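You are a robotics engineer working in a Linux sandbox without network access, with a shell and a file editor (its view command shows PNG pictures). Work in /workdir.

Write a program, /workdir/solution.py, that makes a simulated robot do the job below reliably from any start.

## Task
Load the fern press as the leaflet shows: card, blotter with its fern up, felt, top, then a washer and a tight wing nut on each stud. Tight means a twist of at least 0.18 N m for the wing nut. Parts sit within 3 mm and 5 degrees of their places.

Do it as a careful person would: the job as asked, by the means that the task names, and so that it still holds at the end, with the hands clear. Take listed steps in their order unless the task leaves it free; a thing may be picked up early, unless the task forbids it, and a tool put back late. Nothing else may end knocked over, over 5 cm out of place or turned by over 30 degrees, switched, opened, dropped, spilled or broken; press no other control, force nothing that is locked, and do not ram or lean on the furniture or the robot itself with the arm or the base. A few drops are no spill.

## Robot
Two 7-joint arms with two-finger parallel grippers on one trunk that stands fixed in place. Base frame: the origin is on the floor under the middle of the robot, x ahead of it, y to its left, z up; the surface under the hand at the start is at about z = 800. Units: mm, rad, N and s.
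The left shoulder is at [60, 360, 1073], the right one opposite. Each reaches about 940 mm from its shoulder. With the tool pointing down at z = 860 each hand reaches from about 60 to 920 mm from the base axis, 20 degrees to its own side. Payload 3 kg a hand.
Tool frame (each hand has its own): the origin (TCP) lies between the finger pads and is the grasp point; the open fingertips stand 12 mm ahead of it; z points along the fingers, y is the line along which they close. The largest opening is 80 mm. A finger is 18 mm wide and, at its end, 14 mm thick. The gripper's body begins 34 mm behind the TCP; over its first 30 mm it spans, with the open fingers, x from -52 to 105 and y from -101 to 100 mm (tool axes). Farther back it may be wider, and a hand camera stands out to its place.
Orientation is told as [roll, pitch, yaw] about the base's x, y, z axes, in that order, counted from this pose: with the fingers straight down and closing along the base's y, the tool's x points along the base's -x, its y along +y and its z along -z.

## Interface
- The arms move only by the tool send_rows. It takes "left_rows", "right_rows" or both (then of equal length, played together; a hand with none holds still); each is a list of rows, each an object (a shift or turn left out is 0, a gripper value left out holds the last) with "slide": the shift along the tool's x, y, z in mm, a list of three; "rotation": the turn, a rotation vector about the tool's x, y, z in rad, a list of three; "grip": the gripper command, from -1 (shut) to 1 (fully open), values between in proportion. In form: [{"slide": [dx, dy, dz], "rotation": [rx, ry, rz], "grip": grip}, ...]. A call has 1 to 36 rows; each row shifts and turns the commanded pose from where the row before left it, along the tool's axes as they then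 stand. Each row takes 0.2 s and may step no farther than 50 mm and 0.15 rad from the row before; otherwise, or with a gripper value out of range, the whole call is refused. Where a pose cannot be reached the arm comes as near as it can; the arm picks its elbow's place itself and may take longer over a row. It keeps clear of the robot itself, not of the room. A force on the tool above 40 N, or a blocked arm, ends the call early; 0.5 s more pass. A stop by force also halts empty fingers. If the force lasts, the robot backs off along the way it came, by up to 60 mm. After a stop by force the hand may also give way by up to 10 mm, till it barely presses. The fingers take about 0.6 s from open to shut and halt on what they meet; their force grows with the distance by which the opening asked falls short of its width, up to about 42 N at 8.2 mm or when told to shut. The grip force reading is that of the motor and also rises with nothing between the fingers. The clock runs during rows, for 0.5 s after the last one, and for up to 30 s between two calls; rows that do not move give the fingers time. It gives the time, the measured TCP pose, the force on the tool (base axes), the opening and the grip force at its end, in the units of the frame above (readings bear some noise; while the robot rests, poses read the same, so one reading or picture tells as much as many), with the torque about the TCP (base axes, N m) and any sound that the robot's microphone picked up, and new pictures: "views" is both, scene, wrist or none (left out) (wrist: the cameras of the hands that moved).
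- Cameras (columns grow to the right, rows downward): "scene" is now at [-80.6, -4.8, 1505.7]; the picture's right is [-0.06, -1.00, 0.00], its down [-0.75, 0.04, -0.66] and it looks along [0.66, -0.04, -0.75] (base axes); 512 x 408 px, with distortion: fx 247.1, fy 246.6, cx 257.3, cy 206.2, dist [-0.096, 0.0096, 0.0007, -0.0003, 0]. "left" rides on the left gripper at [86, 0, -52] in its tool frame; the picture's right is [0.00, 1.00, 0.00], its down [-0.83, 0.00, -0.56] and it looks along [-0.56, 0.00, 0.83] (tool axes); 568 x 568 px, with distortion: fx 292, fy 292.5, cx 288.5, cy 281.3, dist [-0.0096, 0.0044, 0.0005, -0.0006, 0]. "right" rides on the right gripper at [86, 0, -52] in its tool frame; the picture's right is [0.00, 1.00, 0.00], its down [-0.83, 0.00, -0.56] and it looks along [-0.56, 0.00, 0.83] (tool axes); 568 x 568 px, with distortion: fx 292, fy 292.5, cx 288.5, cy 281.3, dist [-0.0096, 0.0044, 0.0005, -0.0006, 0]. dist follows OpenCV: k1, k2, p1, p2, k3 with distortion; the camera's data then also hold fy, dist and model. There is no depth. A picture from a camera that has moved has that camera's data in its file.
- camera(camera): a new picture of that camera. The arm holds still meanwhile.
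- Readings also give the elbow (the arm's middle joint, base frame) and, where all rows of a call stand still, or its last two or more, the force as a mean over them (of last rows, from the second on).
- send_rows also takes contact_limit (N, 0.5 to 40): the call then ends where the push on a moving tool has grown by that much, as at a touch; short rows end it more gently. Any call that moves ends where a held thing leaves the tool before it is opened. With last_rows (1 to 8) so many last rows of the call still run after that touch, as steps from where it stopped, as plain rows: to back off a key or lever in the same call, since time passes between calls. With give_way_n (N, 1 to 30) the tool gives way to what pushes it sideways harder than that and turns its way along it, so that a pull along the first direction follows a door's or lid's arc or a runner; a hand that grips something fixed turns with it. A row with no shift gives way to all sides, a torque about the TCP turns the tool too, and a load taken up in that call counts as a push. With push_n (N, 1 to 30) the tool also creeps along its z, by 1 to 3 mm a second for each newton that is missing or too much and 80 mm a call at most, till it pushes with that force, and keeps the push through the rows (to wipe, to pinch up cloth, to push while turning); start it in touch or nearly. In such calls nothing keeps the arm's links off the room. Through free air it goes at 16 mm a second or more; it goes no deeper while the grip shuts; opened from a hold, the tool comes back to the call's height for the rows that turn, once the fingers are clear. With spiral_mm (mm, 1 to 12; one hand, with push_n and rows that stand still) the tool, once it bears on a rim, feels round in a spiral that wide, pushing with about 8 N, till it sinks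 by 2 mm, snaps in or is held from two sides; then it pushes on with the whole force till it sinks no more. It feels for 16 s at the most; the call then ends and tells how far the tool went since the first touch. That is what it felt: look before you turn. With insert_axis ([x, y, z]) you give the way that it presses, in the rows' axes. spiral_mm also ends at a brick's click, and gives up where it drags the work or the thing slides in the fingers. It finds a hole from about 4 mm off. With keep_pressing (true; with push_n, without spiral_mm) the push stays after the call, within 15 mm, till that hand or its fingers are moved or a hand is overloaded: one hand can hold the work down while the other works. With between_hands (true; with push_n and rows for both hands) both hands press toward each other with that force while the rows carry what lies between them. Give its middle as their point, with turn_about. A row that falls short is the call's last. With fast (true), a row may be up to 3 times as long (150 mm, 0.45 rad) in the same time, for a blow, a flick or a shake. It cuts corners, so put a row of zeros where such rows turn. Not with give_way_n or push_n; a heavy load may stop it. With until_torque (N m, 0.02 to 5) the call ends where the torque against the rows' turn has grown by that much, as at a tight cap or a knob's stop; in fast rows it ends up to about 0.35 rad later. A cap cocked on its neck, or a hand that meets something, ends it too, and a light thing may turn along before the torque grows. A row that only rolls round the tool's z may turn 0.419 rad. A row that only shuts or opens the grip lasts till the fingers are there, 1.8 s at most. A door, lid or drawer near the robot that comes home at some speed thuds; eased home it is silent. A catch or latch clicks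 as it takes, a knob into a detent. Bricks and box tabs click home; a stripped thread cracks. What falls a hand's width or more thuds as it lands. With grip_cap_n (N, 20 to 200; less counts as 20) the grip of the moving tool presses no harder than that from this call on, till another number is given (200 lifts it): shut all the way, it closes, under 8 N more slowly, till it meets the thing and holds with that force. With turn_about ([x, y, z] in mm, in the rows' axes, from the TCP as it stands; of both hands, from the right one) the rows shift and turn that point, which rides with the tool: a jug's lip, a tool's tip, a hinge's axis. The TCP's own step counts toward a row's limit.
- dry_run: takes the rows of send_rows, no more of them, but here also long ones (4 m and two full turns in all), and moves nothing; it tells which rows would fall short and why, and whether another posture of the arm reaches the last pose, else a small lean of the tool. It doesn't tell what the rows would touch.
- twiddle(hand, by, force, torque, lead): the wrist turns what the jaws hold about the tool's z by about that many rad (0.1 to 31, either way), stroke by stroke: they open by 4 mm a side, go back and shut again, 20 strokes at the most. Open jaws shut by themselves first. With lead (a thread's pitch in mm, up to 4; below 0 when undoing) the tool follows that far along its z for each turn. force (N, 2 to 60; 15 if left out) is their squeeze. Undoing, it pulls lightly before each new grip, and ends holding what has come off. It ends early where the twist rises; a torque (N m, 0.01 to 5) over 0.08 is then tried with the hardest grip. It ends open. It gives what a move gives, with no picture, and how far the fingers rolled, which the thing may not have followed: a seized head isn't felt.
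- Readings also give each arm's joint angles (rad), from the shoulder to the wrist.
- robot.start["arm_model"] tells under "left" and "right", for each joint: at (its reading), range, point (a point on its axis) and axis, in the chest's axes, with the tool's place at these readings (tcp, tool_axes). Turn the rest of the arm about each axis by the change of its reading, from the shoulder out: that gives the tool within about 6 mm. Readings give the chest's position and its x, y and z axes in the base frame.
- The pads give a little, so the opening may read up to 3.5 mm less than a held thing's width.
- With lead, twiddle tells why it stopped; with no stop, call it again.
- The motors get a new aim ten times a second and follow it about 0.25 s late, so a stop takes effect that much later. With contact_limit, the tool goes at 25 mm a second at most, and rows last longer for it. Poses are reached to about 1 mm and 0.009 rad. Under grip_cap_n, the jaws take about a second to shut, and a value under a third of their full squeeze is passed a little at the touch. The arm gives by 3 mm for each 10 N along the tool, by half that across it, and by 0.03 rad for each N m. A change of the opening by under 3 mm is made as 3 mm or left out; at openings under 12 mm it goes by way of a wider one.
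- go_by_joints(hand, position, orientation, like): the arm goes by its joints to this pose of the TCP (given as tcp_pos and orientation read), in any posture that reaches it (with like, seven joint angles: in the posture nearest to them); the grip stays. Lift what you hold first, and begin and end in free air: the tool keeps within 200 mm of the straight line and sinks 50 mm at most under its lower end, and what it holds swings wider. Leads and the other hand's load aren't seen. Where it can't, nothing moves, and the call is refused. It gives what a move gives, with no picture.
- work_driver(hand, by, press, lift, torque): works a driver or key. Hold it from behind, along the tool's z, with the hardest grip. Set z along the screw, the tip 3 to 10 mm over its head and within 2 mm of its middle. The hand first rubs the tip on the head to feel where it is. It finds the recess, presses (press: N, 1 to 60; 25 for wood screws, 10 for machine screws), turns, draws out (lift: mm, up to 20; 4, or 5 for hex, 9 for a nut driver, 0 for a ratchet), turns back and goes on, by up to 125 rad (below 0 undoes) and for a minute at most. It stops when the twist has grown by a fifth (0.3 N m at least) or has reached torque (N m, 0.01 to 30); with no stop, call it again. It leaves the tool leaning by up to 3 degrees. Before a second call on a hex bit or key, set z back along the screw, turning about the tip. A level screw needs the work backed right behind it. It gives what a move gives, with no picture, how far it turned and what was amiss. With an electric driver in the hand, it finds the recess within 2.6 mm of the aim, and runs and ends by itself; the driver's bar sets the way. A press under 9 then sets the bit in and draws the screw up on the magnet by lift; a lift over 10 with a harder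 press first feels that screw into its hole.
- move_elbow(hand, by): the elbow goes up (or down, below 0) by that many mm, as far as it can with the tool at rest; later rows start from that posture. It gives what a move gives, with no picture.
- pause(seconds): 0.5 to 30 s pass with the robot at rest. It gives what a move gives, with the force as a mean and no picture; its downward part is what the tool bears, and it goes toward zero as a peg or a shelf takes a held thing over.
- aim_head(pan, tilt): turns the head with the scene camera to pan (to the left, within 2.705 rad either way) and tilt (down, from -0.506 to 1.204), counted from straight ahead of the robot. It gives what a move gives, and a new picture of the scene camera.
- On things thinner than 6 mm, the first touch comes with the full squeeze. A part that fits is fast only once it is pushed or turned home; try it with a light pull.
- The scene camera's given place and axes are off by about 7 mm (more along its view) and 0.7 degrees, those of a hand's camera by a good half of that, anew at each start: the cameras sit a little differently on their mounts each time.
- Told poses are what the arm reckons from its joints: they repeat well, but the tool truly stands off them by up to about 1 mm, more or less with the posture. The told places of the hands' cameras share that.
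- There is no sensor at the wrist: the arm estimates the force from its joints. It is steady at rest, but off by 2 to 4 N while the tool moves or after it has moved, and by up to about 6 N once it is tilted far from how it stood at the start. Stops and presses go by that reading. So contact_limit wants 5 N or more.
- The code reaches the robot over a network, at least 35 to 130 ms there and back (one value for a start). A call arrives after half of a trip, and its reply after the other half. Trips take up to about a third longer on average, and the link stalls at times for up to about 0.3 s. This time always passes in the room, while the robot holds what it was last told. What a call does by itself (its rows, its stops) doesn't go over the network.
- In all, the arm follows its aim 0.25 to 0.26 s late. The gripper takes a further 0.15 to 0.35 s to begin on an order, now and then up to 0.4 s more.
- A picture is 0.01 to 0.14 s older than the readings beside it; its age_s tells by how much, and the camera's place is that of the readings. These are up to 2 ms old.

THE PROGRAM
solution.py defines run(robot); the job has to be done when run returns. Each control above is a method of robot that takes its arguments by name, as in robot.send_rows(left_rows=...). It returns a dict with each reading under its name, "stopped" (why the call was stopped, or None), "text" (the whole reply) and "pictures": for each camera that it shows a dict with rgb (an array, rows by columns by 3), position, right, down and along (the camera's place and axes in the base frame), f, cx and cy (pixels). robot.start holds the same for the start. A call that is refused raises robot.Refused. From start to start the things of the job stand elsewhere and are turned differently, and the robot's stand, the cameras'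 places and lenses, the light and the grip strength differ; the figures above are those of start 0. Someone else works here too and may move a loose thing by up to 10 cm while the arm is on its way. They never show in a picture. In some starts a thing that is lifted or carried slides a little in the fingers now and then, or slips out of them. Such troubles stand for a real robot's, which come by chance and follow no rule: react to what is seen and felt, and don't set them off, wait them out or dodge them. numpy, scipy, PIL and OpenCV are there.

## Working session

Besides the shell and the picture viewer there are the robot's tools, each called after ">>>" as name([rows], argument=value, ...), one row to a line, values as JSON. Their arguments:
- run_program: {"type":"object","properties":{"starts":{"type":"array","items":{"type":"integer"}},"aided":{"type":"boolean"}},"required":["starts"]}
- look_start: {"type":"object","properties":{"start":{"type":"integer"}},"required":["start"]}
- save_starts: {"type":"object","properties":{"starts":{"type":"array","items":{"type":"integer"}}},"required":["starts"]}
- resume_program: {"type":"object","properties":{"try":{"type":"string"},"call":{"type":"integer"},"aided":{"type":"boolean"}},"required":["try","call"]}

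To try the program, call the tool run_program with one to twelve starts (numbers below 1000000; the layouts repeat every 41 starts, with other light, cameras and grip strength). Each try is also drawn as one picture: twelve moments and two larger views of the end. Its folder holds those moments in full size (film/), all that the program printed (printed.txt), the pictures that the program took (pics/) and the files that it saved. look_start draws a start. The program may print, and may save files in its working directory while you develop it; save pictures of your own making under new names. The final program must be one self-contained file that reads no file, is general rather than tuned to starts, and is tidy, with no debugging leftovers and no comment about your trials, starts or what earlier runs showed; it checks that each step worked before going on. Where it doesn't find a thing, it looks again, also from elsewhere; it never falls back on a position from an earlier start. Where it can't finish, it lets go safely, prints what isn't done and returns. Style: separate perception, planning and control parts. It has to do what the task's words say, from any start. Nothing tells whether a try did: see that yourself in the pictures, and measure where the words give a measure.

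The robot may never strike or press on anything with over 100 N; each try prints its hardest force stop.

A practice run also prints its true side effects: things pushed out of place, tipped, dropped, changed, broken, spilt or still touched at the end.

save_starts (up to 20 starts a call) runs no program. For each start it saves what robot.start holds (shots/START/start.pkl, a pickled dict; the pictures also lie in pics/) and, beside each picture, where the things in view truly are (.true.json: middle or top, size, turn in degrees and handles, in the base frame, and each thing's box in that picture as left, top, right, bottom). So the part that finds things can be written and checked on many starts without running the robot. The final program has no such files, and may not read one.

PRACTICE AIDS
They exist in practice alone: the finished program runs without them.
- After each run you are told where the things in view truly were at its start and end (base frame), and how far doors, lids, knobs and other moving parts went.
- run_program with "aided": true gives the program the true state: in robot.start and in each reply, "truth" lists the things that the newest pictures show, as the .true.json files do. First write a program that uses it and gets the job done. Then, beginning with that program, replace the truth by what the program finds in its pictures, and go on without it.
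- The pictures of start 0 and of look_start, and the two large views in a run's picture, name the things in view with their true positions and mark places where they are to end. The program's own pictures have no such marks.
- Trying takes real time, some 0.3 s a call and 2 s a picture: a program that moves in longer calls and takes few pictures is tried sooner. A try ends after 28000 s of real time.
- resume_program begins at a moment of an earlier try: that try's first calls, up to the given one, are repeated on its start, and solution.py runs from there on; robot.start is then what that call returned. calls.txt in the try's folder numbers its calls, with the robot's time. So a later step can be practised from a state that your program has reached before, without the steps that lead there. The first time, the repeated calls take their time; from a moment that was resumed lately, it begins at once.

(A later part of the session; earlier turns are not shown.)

```bash
cd /workdir; sed -n 1,400p src/g_job.py
```

```text
# =============================================================================
# The job
# =============================================================================

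GOOD_MATCH = 0.55
# Places to look at on each half of the board, and how far the camera is turned outward (degrees).
SWEEPS = (((60, 190, 90), (-95, 230, 0), (-95, 70, 0)),
          ((150, 120, 90), (100, 330, 90), (-80, 330, 90), (-90, 100, 90)))
HEAD_POSTURES = ((0.0, 0.85), (0.4, 0.85), (-0.4, 0.85))
# In the tool frame; a held part's place is least certain toward and away from the camera.
FEELING_OFFSETS = ((0, 0), (0.9, 0), (-0.9, 0), (1.8, 0), (-1.8, 0), (0, 0.9), (0, -0.9), (2.8, 0), (-2.8, 0))
SHEET_STATIONS = ((30, -140), (-70, -230), (110, -290), (0, 60), (20, -420))      # in the board's frame
SETBACKS_IN_A_ROW, TIME_LIMIT = 7, 4500.0


def sure(body, what, least=GOOD_MATCH):
    if body is None or body.match < least:
        raise Setback(f"the {what} is not where it was looked for")
    return body.pose


class Job:
    def __init__(self, robot):
        self.link = Link(robot)
        self.hands = {name: Hand(self.link, name) for name in SIDES}
        self.place = Workplace(Pose())
        self.surveyed = self.swept = self.straight = False
        self.fern_down = False          # as the blotter would be laid from the present grasp

    def open_stages(self):
        """What is still to be done, in order, each with the step that gets on with it."""
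        place = self.place
        stages = [("find the press", self.survey, self.surveyed),
                  *[(f"lay the {name}", self.load_sheet, name in place.stack) for name in SHEETS],
                  ("put the top on", self.load_top, "top" in place.stack),
                  ("find the nuts", self.find_nuts, self.swept),
                  ("put all washers on", self.load_washer, place.washer_on == STUD_NUMBERS),
                  ("put all nuts on", self.load_nut, set(place.nut_on) == STUD_NUMBERS),
                  ("tighten all nuts", self.tighten_side, place.tight == STUD_NUMBERS),
                  ("leave the press where it stood", self.straighten_press, self.straight)]
        return {what: step for what, step, done in stages if not done}

    def run(self):
        in_a_row = 0
        while self.open_stages() and in_a_row < SETBACKS_IN_A_ROW and self.link.readings["clock"] < TIME_LIMIT:
            what, step = next(iter(self.open_stages().items()))
            try:
                if in_a_row:
                    self.recover()
                step()
                in_a_row = 0
            except (Setback, ValueError, cv2.error) as setback:        # the last two from a fit gone astray
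                print(f"Setback while trying to {what}: {setback}")
                in_a_row += 1

    def recover(self):
        """Frees the hands of all but a sheet, which would not stand again, and finds the press."""
        for hand in self.lowest_first():
            if hand.held:
                self.other(hand).park()
            if len(self.place.stack) >= len(SHEETS):
                hand.let_go()
        if self.surveyed:
            with contextlib.suppress(Setback):
                self.find_base(self.take(next(hand for hand in self.lowest_first() if not hand.held)))

    def finish(self):
        for hand in sorted(self.lowest_first(), key=lambda hand: bool(hand.held)):
            for step in (hand.let_go, hand.park):
                with contextlib.suppress(Setback):
                    step()
        left = ", ".join(self.open_stages())
        print(f"Not done: {left}." if left else "The press is loaded and its nuts are tight.")
        if self.place.fern and self.place.fern.R[:, 0] @ self.place.base.R[:, 1] > -0.7:
            print("Not done: the fern's tip does not point to the right, as it does in the leaflet.")

    # ---- choosing a hand

    def other(self, hand):
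        return self.hands["right" if hand.name == "left" else "left"]

    def lowest_first(self):
        return sorted(self.hands.values(), key=lambda hand: hand.aim.p[2])

    def hand_for(self, point):
        """The hand on that side, unless the point is too near its shoulder."""
        hand = self.hands[self.place.side_of(point)]
        tool = Pose(point + UP * 40, tool_axes(self.place.outward(hand.side)))
        return hand if hand.model.room(tool) > 0.11 else self.other(hand)

    def take(self, hand):
        """Gives one hand the table to itself."""
        self.other(hand).park()
        hand.get_ready()
        return hand

    # ---- finding things

    def find_mat(self):
        for pan, tilt in HEAD_POSTURES:
            picture = self.link.call("aim_head", pan=pan, tilt=tilt)["pictures"]["scene"]
            board = find_board(View(picture, Camera()))
            if board:
                return board
        raise Setback("the board is not in view")

    def survey(self):
        for hand in self.hands.values():
            hand.park()
        self.place = place = Workplace(self.find_mat())
        views = []
        for hand in self.hands.values():
            own = []
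            for x, y, distance, yaw in ((-25, 120, 390, 0), (0, 100, 275, -75), (-15, 20, 262, 70), (-25, 0, 200, 0)):
                target = place.base((x, y * hand.side, BASE_THICKNESS))
                axes = tool_axes(place.board.yaw + hand.side * yaw * DEG)
                hand.move(look_pose(target, distance, axes), rest=1, opening=80)
                own.append(hand.view())
            hand.park()
            base = calibrate(own, place.base)
            place.base = sure(base, "press base", 0)
            views += own
        board = place.base.at(*-np.array(BASE_PLACE))
        mat = locate(views, MAT, board, 10, 1 * DEG, LOOSE_SLACK)
        top = locate(views, TOP, mat.pose.at(*TOP_PLACE), 15, 2 * DEG, LOOSE_SLACK)
        washers = [locate(views[3:] + views[:3], WASHER, mat.pose.at(*at), 8, 0, (6, 6, 4, 0, 0, 0))
                   for at in RAIL_PLACES]
        refine_calibration(views, [base] + [body for body in [mat, top] + washers if body.match > GOOD_MATCH])
        place.base = place.home = sure(base, "press base")
        place.top = top.pose
        place.board = mat.pose.at_height(base.pose.p[2])
        place.washers = [washer.pose for washer in washers]
        place.racked = {name: slot_pose(place.board, slot) for name, slot in zip(SHEETS, SLOTS)}
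        for hand in self.hands.values():
            hand.place = place
            balance_colours([view for view in views if view.camera is hand.camera], place.board)
        self.name_sheets()
        self.surveyed = True

    def name_sheets(self):
        """From the bluest to the brownest they are felt, blotter and card."""
        hand, warmth = self.take(self.hands["right"]), {}
        for sheet in list(self.place.racked.values())[::-1]:
            warmth[sheet] = warmth_of(self.view_racked(hand, sheet), sheet.at(0, 0, 3))
        self.place.racked = dict(zip(BLUE_TO_BROWN, sorted(warmth, key=warmth.get)))

    def track_base(self, views, radius=8.0):
        place = self.place
        shape = press_shape(place.stack_height, "top" in place.stack)
        body = locate(views, shape, place.base, radius, radius / 150, (6, 6, 0.5, 0, 0, 0.08))
        place.base = sure(body, "press base", 0.45 if radius < 20 else 0.6).at_height(place.board.p[2])

    def find_base(self, hand):
        """Looks where the press was, and all around if it is not there."""
        try:
            self.track_base([hand.look(self.place.deck((-10, 0, 0)), 200)])
        except Setback:
            wide = hand.look(self.place.deck((-10, 0, 0)), 340)
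            wide.screens = []
            self.track_base([wide], 115)
            self.track_base([hand.look(self.place.deck((-10, 0, 0)), 200)])

    def sweep(self, spots_in):
        """Yields spots worth a close look: where a load left the hand, then those in wide views."""
        place, parted = self.place, self.lowest_first()[0].parted
        if parted:
            yield vec(*parted.p[:2], place.floor_height(parted.p) + 3)
        for stations in SWEEPS:
            for hand in self.lowest_first():
                self.take(hand)
                views = [hand.look(place.board((x, y * hand.side, 0)), 260, -hand.side * yaw * DEG)
                         for x, y, yaw in stations]
                for view, area in itertools.product(views, place.search_areas()):
                    yield from (spot for spot in spots_in(view, area)
                                if place.side_of(spot) == hand.name and self.hand_for(spot).can_inspect(spot))

    # ---- sheets

    def view_racked(self, hand, sheet, face=1):
        hand.travel(sheet_grasp(sheet.at(85, 0, 42 * face), False), rest=1, opening=80)
        return hand.view()

    def load_sheet(self):
        hand, name = self.take(self.hands["right"]), list(SHEETS)[len(self.place.stack)]
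        helper = self.other(hand)
        if name in self.place.racked:
            self.pick_sheet(hand, name)
        elif not hand.held and not helper.held:
            self.retrieve_sheet(hand, name)
        if helper.held or (hand.held and self.fern_down):
            self.turn_over(hand, name)
        if hand.held:
            self.lay_sheet(hand, name)
        self.square_sheet(name)

    def pick_sheet(self, hand, name):
        view, fern = self.view_racked(hand, self.place.racked[name]), None
        view.screens = []
        sheet = sure(find_racked_sheet([view], name, self.place.racked.pop(name)), name, 0.4)
        if name == "blotter":
            fern = find_fern(view, sheet) or find_fern(self.view_racked(hand, sheet, -1), sheet)
        flip = bool(fern) and not suits_fern(sheet_grasp(sheet, False), fern)
        hand.travel(sheet_grasp(sheet, flip).shifted(UP * 60), rest=1, opening=36)
        close = hand.view()
        close.screens = []
        sheet = sure(find_racked_sheet([view, close], name, sheet), name, 0.4)
        grasp = sheet_grasp(sheet, flip)
        hand.move(grasp.shifted(UP * 40), grasp, step=15)
        self.shut_on_sheet(hand, name, sheet.p)
        self.fern_down = bool(fern) and grasp.R[:, 1] @ fern.R[:, 2] > 0
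        upright = grasp.shifted((sheet((-SHEET_HALF, 0, 0)) - grasp.p) * (1, 1, 0))
        hand.move(upright.shifted(UP * 5), upright.shifted(UP * 30), step=10)

    def shut_on_sheet(self, hand, name, middle):
        if abs(hand.grip(0, 200) - SHEETS[name] + 1) > 2:
            hand.grip(36)
            raise Setback(f"the fingers missed the {name}")
        hand.held = Pose(hand.pose.local(middle) * (1, 0, 1), SHEET_IN_HAND.R)
        hand.source = Grasp(hand.aim, SHEETS[name], 18)

    def turn_over(self, hand, name):
        """The other hand takes the sheet by a side edge, rolls it over and gives it back."""
        helper, (offered, taken, rolled) = self.other(hand), turning_poses(self.place)
        if hand.held:
            self.pass_sheet(hand, name, [*sheet_way(self.place, hand.aim)[:2], offered @ hand.held.inverse()], taken)
        self.pass_sheet(helper, name, [rolled @ helper.held.inverse()], offered)
        self.fern_down = False
        helper.park()

    def pass_sheet(self, giver, name, way, expected):
        """One hand brings a sheet along a way; the other looks how it stands there and takes it over."""
        taker = self.other(giver)
        taker.travel((expected @ SHEET_IN_HAND.inverse()).at(0, 60, -85), opening=36)
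        giver.move(*way, step=35, rest=1)
        body = locate([taker.view()], SHEET_SHAPES[name], expected, 25, 30 * DEG, (8, 8, 1.5, 0.005, 0.005, 0.1))
        sheet = sure(body, f"offered {name}", 0.4)
        grasp = sheet @ SHEET_IN_HAND.inverse()
        taker.move(grasp.at(0, 0, -85), grasp.at(0, 0, -SHEET_GRIP - 8))
        try:
            if taker.probe(grasp, step=5, limit=12):
                raise Setback(f"the fingers ran into the {name}")
            self.shut_on_sheet(taker, name, sheet.p)
            giver.grip(36)
        finally:
            empty = giver if taker.held else taker
            empty.move(empty.aim.at(0, 0, -85), step=15)

    def find_strayed_sheet(self, hand, name):
        """A sheet that is neither in its slot nor flat in the press, and the plainest view of it; or Nones."""
        place = self.place
        for station in SHEET_STATIONS:
            over, views = place.board.at(*station, 2 * SHEET_HALF + 80), []
            for least in (0.45, 0.62):
                views = hand.circle(over.p) + views
                for other, expected in place.racked.items():
                    place.racked[other] = find_racked_sheet(views, other, expected).pose
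                for view in views:
                    view.screens = place.screens() + place.sheets()
                body = fit_strayed_sheet(views, name, place.may_be_strayed_sheet)
                print(f"[{len(LOG)-1}] strayed {body.match:.2f} {place.board.local(body.pose.p)} tilt {body.pose.tilt/DEG:.0f}")  # DEV
                if body is None or body.match < least:
                    break
                over = body.pose.at_height(over.p[2] - 40)
            else:
                sheet = body.pose @ Pose(R=turn(EX * np.pi * (body.pose.R[2, 2] < 0)))
                return sheet, max(views, key=lambda view: abs(unit(sheet.local(view.pose.p))[2]))
        return None, None

    def retrieve_sheet(self, hand, name):
        """Takes up a sheet that has fallen, unless it has come to lie in the press."""
        place = self.place
        with contextlib.suppress(Setback):
            if self.inspect_laid_sheet(hand, name, 0.76).tilt < DEG:
                return
        sheet, view = self.find_strayed_sheet(hand, name)
        if sheet is None:
            return
        fern = find_fern(view, sheet) if name == "blotter" else None
        scoop = plan_scoop(place, sheet, SHEETS[name], fern, hand.model)
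        if scoop is None:
            raise Setback(f"no finger gets under the {name}")
        opening, poses, middle = scoop
        print("scoop", opening, "tool in sheet", sheet.local(poses[1].p), f"slope {np.arcsin(-poses[1].R[2,2])/DEG:.0f}")  # DEV
        hand.scoop(opening, poses)
        self.shut_on_sheet(hand, name, middle)
        self.fern_down = False          # till the look before laying tells otherwise
        hand.move(hand.aim.at(0, 0, -25).shifted(UP * 15), step=8)
        hand.move(hand.aim.at_height(place.board.p[2] + 4 * SHEET_HALF + 25))

    def watch_sheet(self, hand, name, radius, spin):
        """Finds how the sheet sits in the hand, and where the base is, by the other hand's camera."""
        view = self.other(hand).view()
        body = locate([view], SHEET_SHAPES[name], hand.pose @ hand.held, radius, spin,
                      (8, 8, 0.7, 0.005, 0.02, 0.1))
        hand.held = hand.pose.inverse() @ sure(body, f"held {name}", 0.45)
        self.fern_down = name == "blotter" and not find_fern(view, body.pose)
        view.screens.append(Box(body.pose, (-70, 70), (-70, 70), (-3, 3)))
        self.track_base([view])

    def lay_sheet(self, hand, name):
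        place, thickness = self.place, SHEETS[name]
        far_edge = SHEET_HALF - 2.5 - 0.55 * thickness

        def goal(lift):
            return (sloped_sheet(place.deck, thickness, LAY_SLOPE, far_edge) @ hand.held.inverse()).shifted(UP * lift)

        hand.move(*sheet_way(place, hand.aim), goal(90), goal(55), step=35)
        self.other(hand).look(place.base((0, 0, 30)), 280, -np.pi / 2, 10 * DEG)
        self.watch_sheet(hand, name, 29, 30 * DEG)
        if self.fern_down:
            raise Setback("the fern is on the underside")
        hand.move(goal(55), goal(8), step=12, rest=1)
        self.watch_sheet(hand, name, 14, 5 * DEG)
        hand.move(goal(0.5), step=4)
        for opening in (30, 55):
            hand.grip(opening)
            hand.move(hand.aim.at(0, -12, 0), step=6)
        hand.grip(80)
        hand.move(*lowering_poses(place.deck, hand.aim, 80, far_edge))
        hand.move(hand.aim.shifted(-place.base.R[:, 0] * 34), step=4)
        hand.move(hand.aim.shifted(place.base.R @ (-10, -20, 90)))

    def inspect_laid_sheet(self, hand, name, least=GOOD_MATCH):
        view = hand.look(self.place.deck((-10, 0, 0)), 190)
        self.track_base([view])
        if name_by_colour(view, self.place.deck) != name:
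            raise Setback(f"the {name} is not in the press")
        if name == "blotter":
            self.place.fern = find_fern(view, self.place.deck)
            if not self.place.fern:
                raise Setback("the blotter's fern is not up")
        return sure(find_laid_sheet(view, name, self.place.deck), f"laid {name}", least)

    def square_sheet(self, name):
        """Checks that the sheet lies flat between the studs, and nudges it to the middle.

        Laying it drags those under it toward the robot, so one nudge is for the whole stack.
        """
        hand, place = self.take(self.hands["right"]), self.place
        stack_even, nudged = not place.stack, []
        for nudges_left in range(5, -1, -1):
            sheet = self.inspect_laid_sheet(hand, name)
            off, hanging = place.base.local(sheet((0, 0, -20))) * (1, 1, 0), sheet.tilt > DEG
            if hanging or stack_even:
                edge = np.sign(off) * (np.abs(off) == np.abs(off).max())
                height = place.stack_height + max(1, 2 * SHEET_HALF * np.sin(sheet.tilt) - 15)
            else:
                edge, height = -EX, BASE_THICKNESS + 1
            stroke = nudge_stroke(place, edge, height, 0.7 * sum(edge @ old > 0 for old in nudged[-2:]))
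            if (stack_even and not hanging and np.abs(off).max() < 1.4) or not nudges_left or not stroke:
                break
            hand.nudge(stroke)
            nudged.append(edge)
            stack_even = stack_even or not hanging
        if hanging or np.abs(off).max() > 2.5:
            raise Setback(f"the {name} lies off its place")
        place.stack.append(name)

    # ---- top

    def load_top(self):
        """Puts the top over the studs; it counts as loaded once it is seen to lie on the felt."""
        hand, place = self.take(self.hands["left"]), self.place
        place.top = self.find_top(hand)
        hand.parted = None
        if np.linalg.norm(place.top.p - place.deck.p) < 4.5:
            place.stack.append("top")
            return
        hand.pick(handle_grasp(place.top), place.top, tolerance=3)
        hand.held, place.top = TOP_IN_HAND, None
        hand.move(hand.aim.shifted(UP * 20), step=10)
        self.lay_top(hand)

    def find_top(self, hand):
        expected = self.place.top or hand.parted
        for strayed in (False, True):
            if strayed:
                wide = hand.look(expected((-10, 0, 0)), 300)
                expected = find_strayed_top(wide, expected, self.place.board.p[2]).pose
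            views = [hand.look(expected((-10, 0, TOP_THICKNESS)), 200, yaw) for yaw in (0, -np.pi / 2)[:1 + strayed]]
            body = locate(views, TOP, expected, 15, 4 * DEG, FREE_SLACK if strayed else LOOSE_SLACK)
            if body.match > GOOD_MATCH:
                break
        return sure(body, "top")

    def lay_top(self, hand):
        place = self.place
        for aside, lift, radius in ((25, 22, 10), (22, 6, 4)):
            goal = place.base.at(aside, 0, STUD_HEIGHT + lift) @ hand.held.inverse()
            hand.move(hand.aim.at_height(goal.p[2]), goal, step=25, rest=1)
            view = hand.view()
            poses = [hand.pose @ hand.held.at(0, 0, -slid) for slid in np.arange(0, 16, 2.5)]
            top = sure(fit([view], TOP, poses, (4, 1, 6, 0.003, 0.05, 0.005))[0], "held top", 0.45)
            hand.held = hand.pose.inverse() @ top
            view.screens.append(Box(top, (-75, 75), (-75, 75), (0, TOP_THICKNESS)))
            self.track_base([view], radius)
        seat = place.deck @ hand.held.inverse()
        hand.settle(place.base.at(0, 0, STUD_HEIGHT + 4) @ hand.held.inverse())
```

```bash
cd /workdir; cat src/e_plan.py
```

```text
class Workplace:
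    """Where the things were last seen."""

    def __init__(self, board):
        self.board, self.base = board, board.at(*BASE_PLACE)
        self.home = self.base           # where the press stood at first
        self.racked = {}                # name: pose of each sheet still in its slot
        self.stack = []                 # what lies in the press
        self.fern = None                # as it was seen there
        self.top = None                 # while it lies loose
        self.washers, self.nuts = [], []        # those lying loose
        self.washer_on, self.tight = set(), set()       # numbers of studs
        self.failed_grasps = []         # poses of the tool
        self.nut_on = {}                # number of a stud: pose of its nut

    @property
    def stack_height(self):
        return BASE_THICKNESS + sum(SHEETS.get(name, TOP_THICKNESS) for name in self.stack)

    @property
    def deck(self):
        """The middle of the uppermost face in the press."""
        return self.base.at(0, 0, self.stack_height)

    @property
    def nut_seat(self):
        return self.deck.p[2] + WASHER_THICKNESS

    def stud(self, number):
        return self.base.at(*STUDS[number], 0)

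    def stud_under(self, point):
        """The number of the stud that a part at this point is on, or None."""
        return next((number for number in STUD_NUMBERS if flat_distance(point, self.stud(number).p) < 6), None)

    def failures(self, tool):
        """How often a grasp like this one has failed."""
        return sum(np.linalg.norm(tool.p - old.p) < 8 and np.linalg.norm(turn_vector(tool.R.T @ old.R)) < 0.2
                   for old in self.failed_grasps)

    def side_of(self, point):
        return "left" if self.base.local(point)[1] > 0 else "right"

    def outward(self, side):
        """The yaw at which a hand's camera points away from the other hand."""
        return self.base.yaw - side * np.pi / 2

    def floors(self):
        """What a part may lie on."""
        board, under = self.board, -MAT_THICKNESS
        boxes = [Box(board, (-210, 600), (-900, 900), (under - 60, under)),
                 Box(board, (-150, 150), (-310, 310), (under - 9, 0)),
                 Box(board.at(RAIL_PLACES[0][0], 0, 0), (-4, 4), (-95, 95), (-9, RAIL_HEIGHT)),
                 Box(self.base, (-75, 75), (-75, 75), (-9, self.stack_height))]
        boxes += [Box(board.at(*slot), (-12, 12), (-35, 35), (-9, 20)) for slot in SLOTS]
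        boxes += [Box(board.at(*TOP_PLACE), (-60, 60), (y - 5, y + 5), (-20, 0)) for y in (-35, 35)]
        top = self.deck.at(0, 0, -TOP_THICKNESS) if "top" in self.stack else self.top
        if top is not None:
            boxes += [Box(top, (-75, 75), (-75, 75), (0, TOP_THICKNESS)),
                      Box(top, (-50, 50), (-11, 11), (0, TOP_THICKNESS + HANDLE_HEIGHT))]
        return boxes

    def sheets(self):
        return [Box(pose, (-x, x), (-y, y), (-3, 3))
                for pose in self.racked.values() for x, y in ((70, 43), (43, 70), (52, 61), (61, 52))]

    def may_be_strayed_sheet(self, pose):
        return (Box(self.board, (-220, 330), (-560, 350), (-25, 150)).distance(pose.p) < 0
                and all(np.linalg.norm(pose.p - known.p) > 9 for known in (self.deck, *self.racked.values())))

    def screens(self):
        """What blocks the sight, a little smaller than it is so that its own edges show."""
        outline = ((73.5, 73.5),) if "top" in self.stack else ((66, 44), (44, 66))
        return self.backdrop() + [Box(self.base, (-x, x), (-y, y), (0, self.stack_height - 2)) for x, y in outline]

    def backdrop(self):
        """The leaflet leans back from just behind the mat's left half; other things stand farther off."""
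        leaflet = self.board.at(158, 0, -MAT_THICKNESS) @ Pose(R=turn(EY * 30 * DEG))
        return [Box(leaflet, (0, 300), (-30, 700), (0, 320)), Box(self.board, (340, 700), (-700, 700), (0, 300))]

    def obstacles(self, besides=None):
        """What a hand must not touch."""
        boxes = self.floors() + self.sheets() + self.backdrop()
        boxes += [Box(self.stud(number), (-3, 3), (-3, 3), (0, STUD_HEIGHT)) for number in STUD_NUMBERS]
        boxes += [Box(pose, (-9, 9), (-9, 9), (0, 2)) for pose in self.washers if pose is not besides]
        for pose in self.nuts + list(self.nut_on.values()):
            if pose is not besides:
                boxes += [Box(pose, (-7, 7), (-7, 7), (0, 9)), Box(pose, (-17, 17), (-2, 2), (5, 19))]
        return boxes

    def search_areas(self):
        """Where loose parts may lie: on and around the mat, and on the press."""
        return [Box(self.board, (-215, 260), (-420, 420), (0, 0)), Box(self.deck, (-75, 75), (-75, 75), (0, 0))]

    def over(self, spot):
        """Where the TCP stands to look closely at a spot."""
        return vec(*spot[:2], max(spot[2] + 55, self.base.p[2] + 97))

    def floor_height(self, point):
        return max([box.pose.p[2] + box.half[2] for box in self.floors()
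                    if np.all(np.abs(box.pose.local(point)[:2]) < box.half[:2])], default=0.0)

    def hover(self, points):
        """How far a resting part seems to float, which is the error of its measured height."""
        return UP * np.clip(min(box.distance(points).min() for box in self.floors()), -3, 3)

    def open_space(self, points):
        """How far points at one height are from everything that rises above them."""
        return np.min([box.distance(points) for box in self.obstacles()
                       if box.edge_points(1000)[:, 2].max() > points[0, 2]], 0)

    def free_spots(self, side):
        """Places on the front of the mat; first those with room around them, and on that side."""
        places = np.array([(x, sign * y, 1) for x in (-105, -85) for y in range(150, 270, 15) for sign in (-1, 1)])
        merit = np.minimum(self.open_space(self.board(places)), 65) + 10 * side * np.sign(places[:, 1])
        return self.board(places[np.argsort(-merit, kind="stable")] - UP)


@functools.lru_cache
def hand_boxes(opening):
    """The hand in the tool frame: the fingertips as they are, the rest with 3 mm to spare."""
    tool, boxes = Pose(), []
    for side in (-1, 1):
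        for half, y, z in ((9, (0, 14.5), (-7, TIP)), (12, (4, 23), (-15, -7)), (13, (8, 29.5), (-35, -15))):
            boxes.append(Box(tool, (-half, half), side * (opening / 2 + np.array(y)), z))
    return boxes + [Box(tool, (-28, 28), (-104, 104), (-47, -32)), Box(tool, (-34, 34), (-104, 104), (-115, -47)),
                    Box(tool, (-55, -28), (-20, 20), (-85, -45)), Box(tool, (28, 113), (-28, 28), (-95, -43)),
                    Box(tool, (-50, 50), (-50, 50), (-260, -112))]


@functools.lru_cache
def hand_points(opening):
    return np.vstack([box.edge_points(np.clip(0.3 * box.half.min(), 2.5, 8)) for box in hand_boxes(opening)])


def clearance(tool, opening, obstacles):
    """The least gap between the hand and the obstacles, counted up to 20 mm."""
    hand, points, gap = hand_boxes(opening), tool(hand_points(opening)), 20.0
    for obstacle in obstacles:
        nearest = obstacle.distance(points).min()
        gap = min(gap, nearest)
        if nearest < 40 and obstacle.half.max() < 100:
            edges = tool.local(obstacle.edge_points(4))
            gap = min(gap, *(box.distance(edges).min() for box in hand))
        if gap < -2:
            break
    return gap


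def look_pose(target, distance, axes):
    """The tool's pose that centres the target in its camera."""
    return Pose(target - axes @ (LENS + distance * SIGHT), axes)


def viewpoint(place, model, target, distance, yaw, lean):
    """Looks at the target from that side, or from the nearest side that the arm reaches."""
    yaws = place.board.yaw + yaw + vec(0, 45, -45, 90, -90, 135, -135, 180) * DEG
    poses = [look_pose(target, distance, tool_axes(yaw, lean, yaw + np.pi)) for yaw in yaws]
    return max(poses, key=lambda pose: min(model.room(pose), clearance(pose, 80, place.backdrop()) / 50, 0.12))


def viewpoints(place, model, point, side):
    """Three poses at a point, a quarter turn apart, moved off the leaflet or a shoulder where need be."""
    for shift in (0, -20, 20, -40, 40, -60, 60, -80):
        poses = [Pose(point + shift * place.board.R[:, 0], tool_axes(place.outward(side) + quarter * np.pi / 2))
                 for quarter in (-1, 0, 1)]
        if clearance(poses[1], 80, place.backdrop()) > 12 and min(map(model.room, poses)) > 0.07:
            return poses
    return None


def travel_heights(place, begin, goal, load):
    """The TCP heights, at both ends of a way, at which the hand and a load hanging so far below pass over all."""
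    highest = place.base.p[2] + STUD_HEIGHT + 12
    line = np.linspace(begin.p, goal.p, 12)
    if any(flat_distance(point, sheet.p) < 200 for sheet in place.racked.values() for point in line):
        highest = place.board.p[2] + 2 * SHEET_HALF
    leans = np.pi - vec(begin.tilt, goal.tilt)
    return highest + 15 + np.maximum(max(load, TIP), 110 * np.sin(leans) - 35 * np.cos(leans))


SHEET_GRIP, PAD_LENGTH = 30.0, 19.0                 # both from the fingertips
SHEET_IN_HAND = Pose((0, 0, TIP + SHEET_HALF - SHEET_GRIP), np.c_[UP, -EX, -EY])
LAY_SLOPE, RELEASE_SLOPE = 33 * DEG, 47 * DEG       # the flattest at which the hand clears the mat


def sheet_grasp(sheet, flip):
    """Takes an upright sheet by its top edge; without flip, its z face will be laid up."""
    upright = Pose(sheet((SHEET_HALF - SHEET_GRIP + TIP, 0, 0)), tool_axes(bearing(sheet.R[:, 2]) + np.pi / 2))
    return upright.turned(UP * np.pi * flip)


def suits_fern(tool, fern):
    """Whether a grasp is better than its flip: it lays the fern's tip to the right, or else its face up."""
    return 2 * tool.R[:, 0] @ fern.R[:, 0] > tool.R[:, 1] @ fern.R[:, 2]


def sheet_way(place, tool):
    """Carries a hanging sheet edgewise out of the rack, and low over the studs to the press."""
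    raised = tool.at_height(max(tool.p[2], place.base.p[2] + STUD_HEIGHT + 2 * SHEET_HALF + 8))
    x, _, z = place.base.local(raised.p)
    # Leaning sideways first keeps the wrist away from its straight posture.
    leaning = tool_axes(place.base.yaw + np.pi / 2, 30 * DEG, 115 * DEG)
    return [raised, Pose(place.base((x, -20, z)), tool.R), Pose(place.base((-10, 0, z)), leaning)]


def turning_poses(place):
    """A sheet on edge over the press: as the right hand holds it, as the left takes it, and rolled over."""
    axes = tool_axes(place.base.yaw + np.pi / 2, 30 * DEG, place.base.yaw - np.pi / 2)
    offered = Pose(place.base((-10, 0, STUD_HEIGHT + 120)), axes @ SHEET_IN_HAND.R)
    taken = offered @ Pose(R=turn(-UP * np.pi / 2))
    return offered, taken, taken @ Pose(R=turn(EX * np.pi))


def sloped_sheet(deck, thickness, slope, far_edge):
    """A sheet whose far lower edge lies on the deck while its near edge is raised."""
    return deck @ Pose(EX * far_edge, turn(EY * slope)) @ Pose((-SHEET_HALF, 0, thickness / 2))


def lowering_poses(deck, tool, opening, far_edge):
    """With the jaws open, the lower finger lets the sheet's near edge down to the deck."""
    heel = vec(0, opening / 2, TIP - PAD_LENGTH)            # of the pad; it bears the sheet
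    begin = deck.local(tool(heel))
    height = 2.5 + 14.5 * np.cos(RELEASE_SLOPE) + PAD_LENGTH * np.sin(RELEASE_SLOPE)
    length = np.hypot(far_edge - begin[0], begin[2])
    poses = []
    for share in np.linspace(0, 1, 9)[1:]:
        z = begin[2] + share * (height - begin[2])
        x = far_edge + min(1, 1.5 * share) * (SHEET_HALF - far_edge) - np.sqrt(length ** 2 - z ** 2)
        axes = turn(deck.R[:, 1] * share * (RELEASE_SLOPE - LAY_SLOPE)) @ tool.R
        poses.append(Pose(deck((x, begin[1], z)) - axes @ heel, axes))
    return poses


def scoop_pose(sheet, thickness, opening, pitch, depth, aside):
    """The tool, pitched more steeply than a sheet, with the sheet's near edge so deep on its lower pad."""
    edge = sheet.at(-SHEET_HALF, aside, -thickness / 2)
    return (edge @ Pose(R=turn(EY * pitch) @ SHEET_IN_HAND.R.T)).at(0, -opening / 2, depth - TIP)


def scoops(sheet, thickness):
    """Ways to get the jaws round an edge of a fallen sheet (its z face up), the easiest first.

    Each is an opening, the tool's poses from beside the edge on, and where the sheet's middle ends.
    """
    sides = sorted((sheet @ Pose.level((0, 0, 0), quarter * np.pi / 2) for quarter in range(4)),
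                   key=lambda side: side.R[2, 0])
    asides = (0, 15, -15, 28, -28, 38, -38)
    for depth, aside, side in itertools.product((SHEET_GRIP, PAD_LENGTH, 12), asides, sides):
        tool = scoop_pose(side, thickness, thickness, 0, depth, aside)
        yield 18, [tool.at(0, 0, -depth - 8), tool], side.p
    last_pitch = np.arcsin((40 - thickness / 2) / (2 * SHEET_HALF))     # shutting the jaws does the rest
    choices = itertools.product(np.arange(20, 66, 5) * DEG, (16, 10, 6, 3), asides, sides)
    for pitch, depth, aside, side in sorted(choices, key=lambda c: c[0] / DEG - 1.5 * c[1] + 0.4 * abs(c[2])):
        if abs(side.R[2, 1]) > 0.5 or pitch - np.arcsin(side.R[2, 0]) > 68 * DEG:
            continue
        poses, hinge = [], side((SHEET_HALF, 0, -thickness / 2))
        for share in np.linspace(0, 1, 5):
            raised = side.turned(side.R[:, 1] * 0.7 * share * (pitch - last_pitch), hinge).at(3 * share, 0, 0)
            poses.append(scoop_pose(raised, thickness, 80, pitch + share * (last_pitch - pitch),
                                    depth + share ** 2 * (16 - depth), aside))
        beside = poses[0].shifted(-side.R[:, 0] * (depth * np.cos(pitch) + 5))
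        yield 80, [beside] + poses, raised.turned(side.R[:, 1] * last_pitch, hinge).p


def plan_scoop(place, sheet, thickness, fern, model):
    """The first scoop that suits the fern, if any, and is clear of all, else that only brushes something."""
    obstacles = sorted(place.obstacles(), key=lambda box: box.distance(sheet.p))
    for gap, (opening, poses, middle), flip in itertools.product((0.6, -2), scoops(sheet, thickness), (0, np.pi)):
        poses = [pose @ Pose.level((0, 0, 0), flip) for pose in poses]
        if place.failures(poses[1]) or (fern and not suits_fern(poses[-1], fern)):
            continue
        way = poses + [poses[0].shifted(UP * lift) for lift in (15, 35, 60, 100)]
        if all(clearance(pose, opening, obstacles) > gap for pose in way) and min(map(model.room, way)) > 0.1:
            return opening, poses, middle
    return None


NUDGE_OPENING = 36.0


def nudge_stroke(place, edge, height, beyond):
    """Where the fingers' sides begin and end to push in sheets at an edge of the press, or None.

    The tips pass at a height over the base's underside, and go so far beyond the sheets' place.
    """
    outward = place.base.R @ edge
    end = place.base((0, 0, height + TIP)) + outward * (SHEET_HALF + 9.2)
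    for yaw in sorted((bearing(outward), bearing(-outward)), key=abs):
        stroke = [Pose(end + outward * back, tool_axes(yaw)) for back in (16, -beyond)]
        if clearance(stroke[0], NUDGE_OPENING, place.obstacles()) > 0.5:
            return stroke
    return None


class Grasp:
    """A tool pose, the opening to come with and the width that the fingers should then meet."""

    def __init__(self, pose, width, opening, on_floor=False):
        self.pose, self.width, self.opening, self.on_floor = pose, width, opening, on_floor


def washer_grasp(place, washer, model):
    """Across the rim: past its underside where there is room, else with the tips on the floor."""
    obstacles, error = place.obstacles(washer), place.hover(washer(WASHER.points))
    obstacles.sort(key=lambda box: box.distance(washer.p))
    width, middle = 2 * WASHER_RADIUS, washer.p - error
    for aside, depth in itertools.product((0, -4, 4, -7, 7), (5.0, 2.5, 0.0)):
        choices = []
        for yaw in place.board.yaw + np.arange(0, 360, 5) * DEG:
            tool = Pose(middle + UP * (TIP - depth), tool_axes(yaw)).at(aside, 0, 0)
            if abs(tool.R[:, 1] @ washer.R[:, 2]) > 0.1 or place.failures(tool) > 1:
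                continue
            raised = tool.shifted(UP * (0 if depth else 3))
            gap = min(clearance(raised, opening, obstacles) for opening in (width + 6, width - 2.5))
            if gap > 1 and (depth or all(abs(place.floor_height(tool((0, y, 0))) - middle[2]) < 0.5
                                         for y in (-18, -11, 11, 18))):
                square = abs(np.cos(yaw - place.board.yaw)) * (not depth)
                choices.append((min(gap, 2.5) + min(model.room(tool), 0.2) * 10 + square, tool))
        if choices:
            tool = max(choices, key=lambda choice: choice[0])[1]
            return Grasp(tool.shifted(error), width, width + 6, on_floor=not depth)
    return None


# Pairs of opposite points on a nut: the wing tips, across the boss, along the bore.
NUT_PINCHES = np.array([((17, 0, 12.5), (-17, 0, 12.5)), ((0, 7, 6), (0, -7, 6)), ((0, 0, 0), (0, 0, 14))])


def pinch_poses(first, second):
    """Tool poses that close on two points, each with a cost for being shallow, leaning or off centre."""
    line = second - first
    slope = np.arcsin(unit(line)[2])
    slopes = np.unique(np.sign(slope) * np.maximum(abs(slope) - vec(23, 12) * DEG, 0))
    for reach, lean, aside, rise, side in itertools.product(
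            (5.5, 3.5, 2, 1.2), (0, 15, -15, 30, -30, 42, -42), (0, -5, 5),
            sorted(slopes[np.abs(slopes) < 0.7], key=abs), (1, -1)):
        across = side * (heading(bearing(line)) * np.cos(rise) + UP * np.sin(rise))
        along = turn(across * lean * DEG) @ unit(across * across[2] - UP)
        tips = (first + second) / 2 + along * (abs(line @ along) / 2 + reach)
        tool = Pose(tips, np.c_[np.cross(across, along), across, along]).at(aside, 0, -TIP)
        yield tool, 3 / reach + abs(lean) / 15 + abs(aside) / 2


def standing_lean(held):
    """The lean away from the camera that would bring a held nut upright."""
    return np.arctan2(held.R[0, 2], -held.R[2, 2])


def rough_pinches(nut):
    """Level pairs of points on either side of a nut, whichever way it lies."""
    middle, points = nut(NUT_MIDDLE), nut(NUT.points)
    for angle in np.arange(0, 180, 15) * DEG:
        extent = (points - middle) @ heading(angle)
        yield middle + np.outer((extent.min(), extent.max()), heading(angle))


def nut_grasp(place, nut, model):
    """The best way to take a nut that is not ready on its boss, or None."""
    obstacles, error = place.obstacles(nut), place.hover(nut(NUT.points))
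    obstacles.sort(key=lambda box: box.distance(nut.p))
    choices = []
    for rank, pair in enumerate([*nut(NUT_PINCHES), *rough_pinches(nut)]):
        width = np.linalg.norm(pair[1] - pair[0])
        for tool, cost in pinch_poses(*pair):
            wings_to_camera = tool.R[:, 0] @ nut.R[:, 2] > -0.2
            cost += 4 * min(rank, 3) + 3 * (not wings_to_camera)
            choices.append((cost, Grasp(tool, width, width + (6 if width > 18 else 12))))
    for _, grasp in sorted(choices, key=lambda choice: choice[0]):
        tool = grasp.pose.shifted(-error)
        if all(clearance(pose, opening, obstacles) > 0.3 for pose, opening in
               ((tool, grasp.opening), (tool, grasp.width - 1), (tool.at(0, 0, -20), grasp.opening))):
            if min(model.room(tool), model.room(tool.shifted(UP * 120))) > 0.07 and not place.failures(tool):
                grasp.on_floor = clearance(tool.shifted(-UP * 1.35), grasp.opening, place.floors()) < 0
                return grasp
    return None


BOSS_GRIP = TIP + 1.5           # height of the TCP over the underside of an upright nut


def boss_grasp(place, nut, model):
    """From above and across the wings, or None."""
    tools = [Pose(nut.p + UP * BOSS_GRIP, tool_axes(nut.yaw + half)) for half in (0, np.pi)]
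    tools.sort(key=lambda tool: abs(model.roll_offset(tool)))
    error = place.hover(nut.p[None])
    for tool in tools:
        if clearance(tool.shifted(-error), 22, place.obstacles(nut)) > 0.5 and place.failures(tool) < 2:
            return Grasp(tool, 2 * BOSS_RADIUS, 22)
    return None


def set_down_pose(points, axes, spot):
    """The tool's pose at which a load (points in the tool frame) or the fingertips just touch down."""
    lowest = (np.vstack([points, (-9, 0, TIP), (9, 0, TIP)]) @ axes[2]).min()
    return Pose(spot - (*axes[:2] @ points.mean(0), lowest), axes)


def stand_up_pose(place, held, opening, model, side):
    """On the press top near an edge, since there the hand can lie almost level; or None."""
    lean = min(standing_lean(held), 82 * DEG)
    if lean < -10 * DEG or held.R[:, 2] @ vec(np.sin(lean), 0, -np.cos(lean)) < np.cos(26 * DEG):
        return None
    for edge, inset, less in itertools.product((side, -side), (50, 58), (0, 6 * DEG)):
        outward = place.base.yaw + edge * np.pi / 2
        tool = set_down_pose(held(NUT.points), tool_axes(outward, lean - less, outward),
                             place.deck((0, edge * inset, 0)))
        if clearance(tool.shifted(UP), opening, place.obstacles()) > 0 and model.room(tool) > 0.1:
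            return tool
    return None


def lying_lean(held):
    """The lean at which a held nut that is let go comes to lie flat."""
    if abs(held.R[1, 2]) > 0.7 or held.R[0, 2] < -0.2:
        return 0.0
    return np.clip(standing_lean(held) % (2 * np.pi) - np.pi / 2, 0, 40 * DEG)


def lay_down_pose(place, points, lean, opening, model, side):
    """On a free spot of the mat, or None."""
    for spot, yaw in itertools.product(place.free_spots(side), place.board.yaw + side * vec(45, 0, -45, -90) * DEG):
        tool = set_down_pose(points, tool_axes(yaw, lean, yaw), spot)
        if model.room(tool) > 0.15 and clearance(tool.shifted(UP * 3), opening, place.obstacles()) > 1:
            return tool
    return None


def press_aside(place, part):
    """Where to slide the press so that there is room to take a part beside it, or None."""
    def gap(base, pose):
        return Box(base, (-75, 75), (-75, 75), (-20, 60)).distance(pose.p)

    beside = [pose for pose in place.washers + place.nuts if gap(place.base, pose) > 0]
    goals = [goal for goal in (place.home.at(*shift, 0) for shift in ((0, 0), (0, -45), (0, 45), (-40, 0), (28, 0)))
             if all(gap(goal, pose) > min(gap(place.base, pose) - 2, 15) for pose in beside)]
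    goal = max(goals, key=lambda goal: gap(goal, part), default=place.base)
    return goal if part in beside and gap(place.base, part) < min(70, gap(goal, part) - 15) else None


def holding_pose(place, side):
    """Shut fingertips on one edge of the top, the hand leaning well away from the other studs."""
    outward = place.base.yaw + side * np.pi / 2
    axes = tool_axes(outward, 65 * DEG, outward)
    return Pose(place.deck((0, side * 62, 8.2)) - axes[:, 2] * TIP, axes)


def stroke_grasp(nut, outward):
    """On a mounted nut's boss, at the yaw that leaves a long clockwise stroke with the camera outside."""
    middle = outward + 30 * DEG
    return Pose(nut.p + UP * BOSS_GRIP, tool_axes(middle + wrap(nut.yaw - middle, np.pi)))


TOP_IN_HAND = Pose((0, 0, TIP + 1.5 + TOP_THICKNESS), TOOL_DOWN)


def handle_grasp(top):
    return Grasp(top @ TOP_IN_HAND.inverse(), 2 * HANDLE_HALF[1], 45)
```

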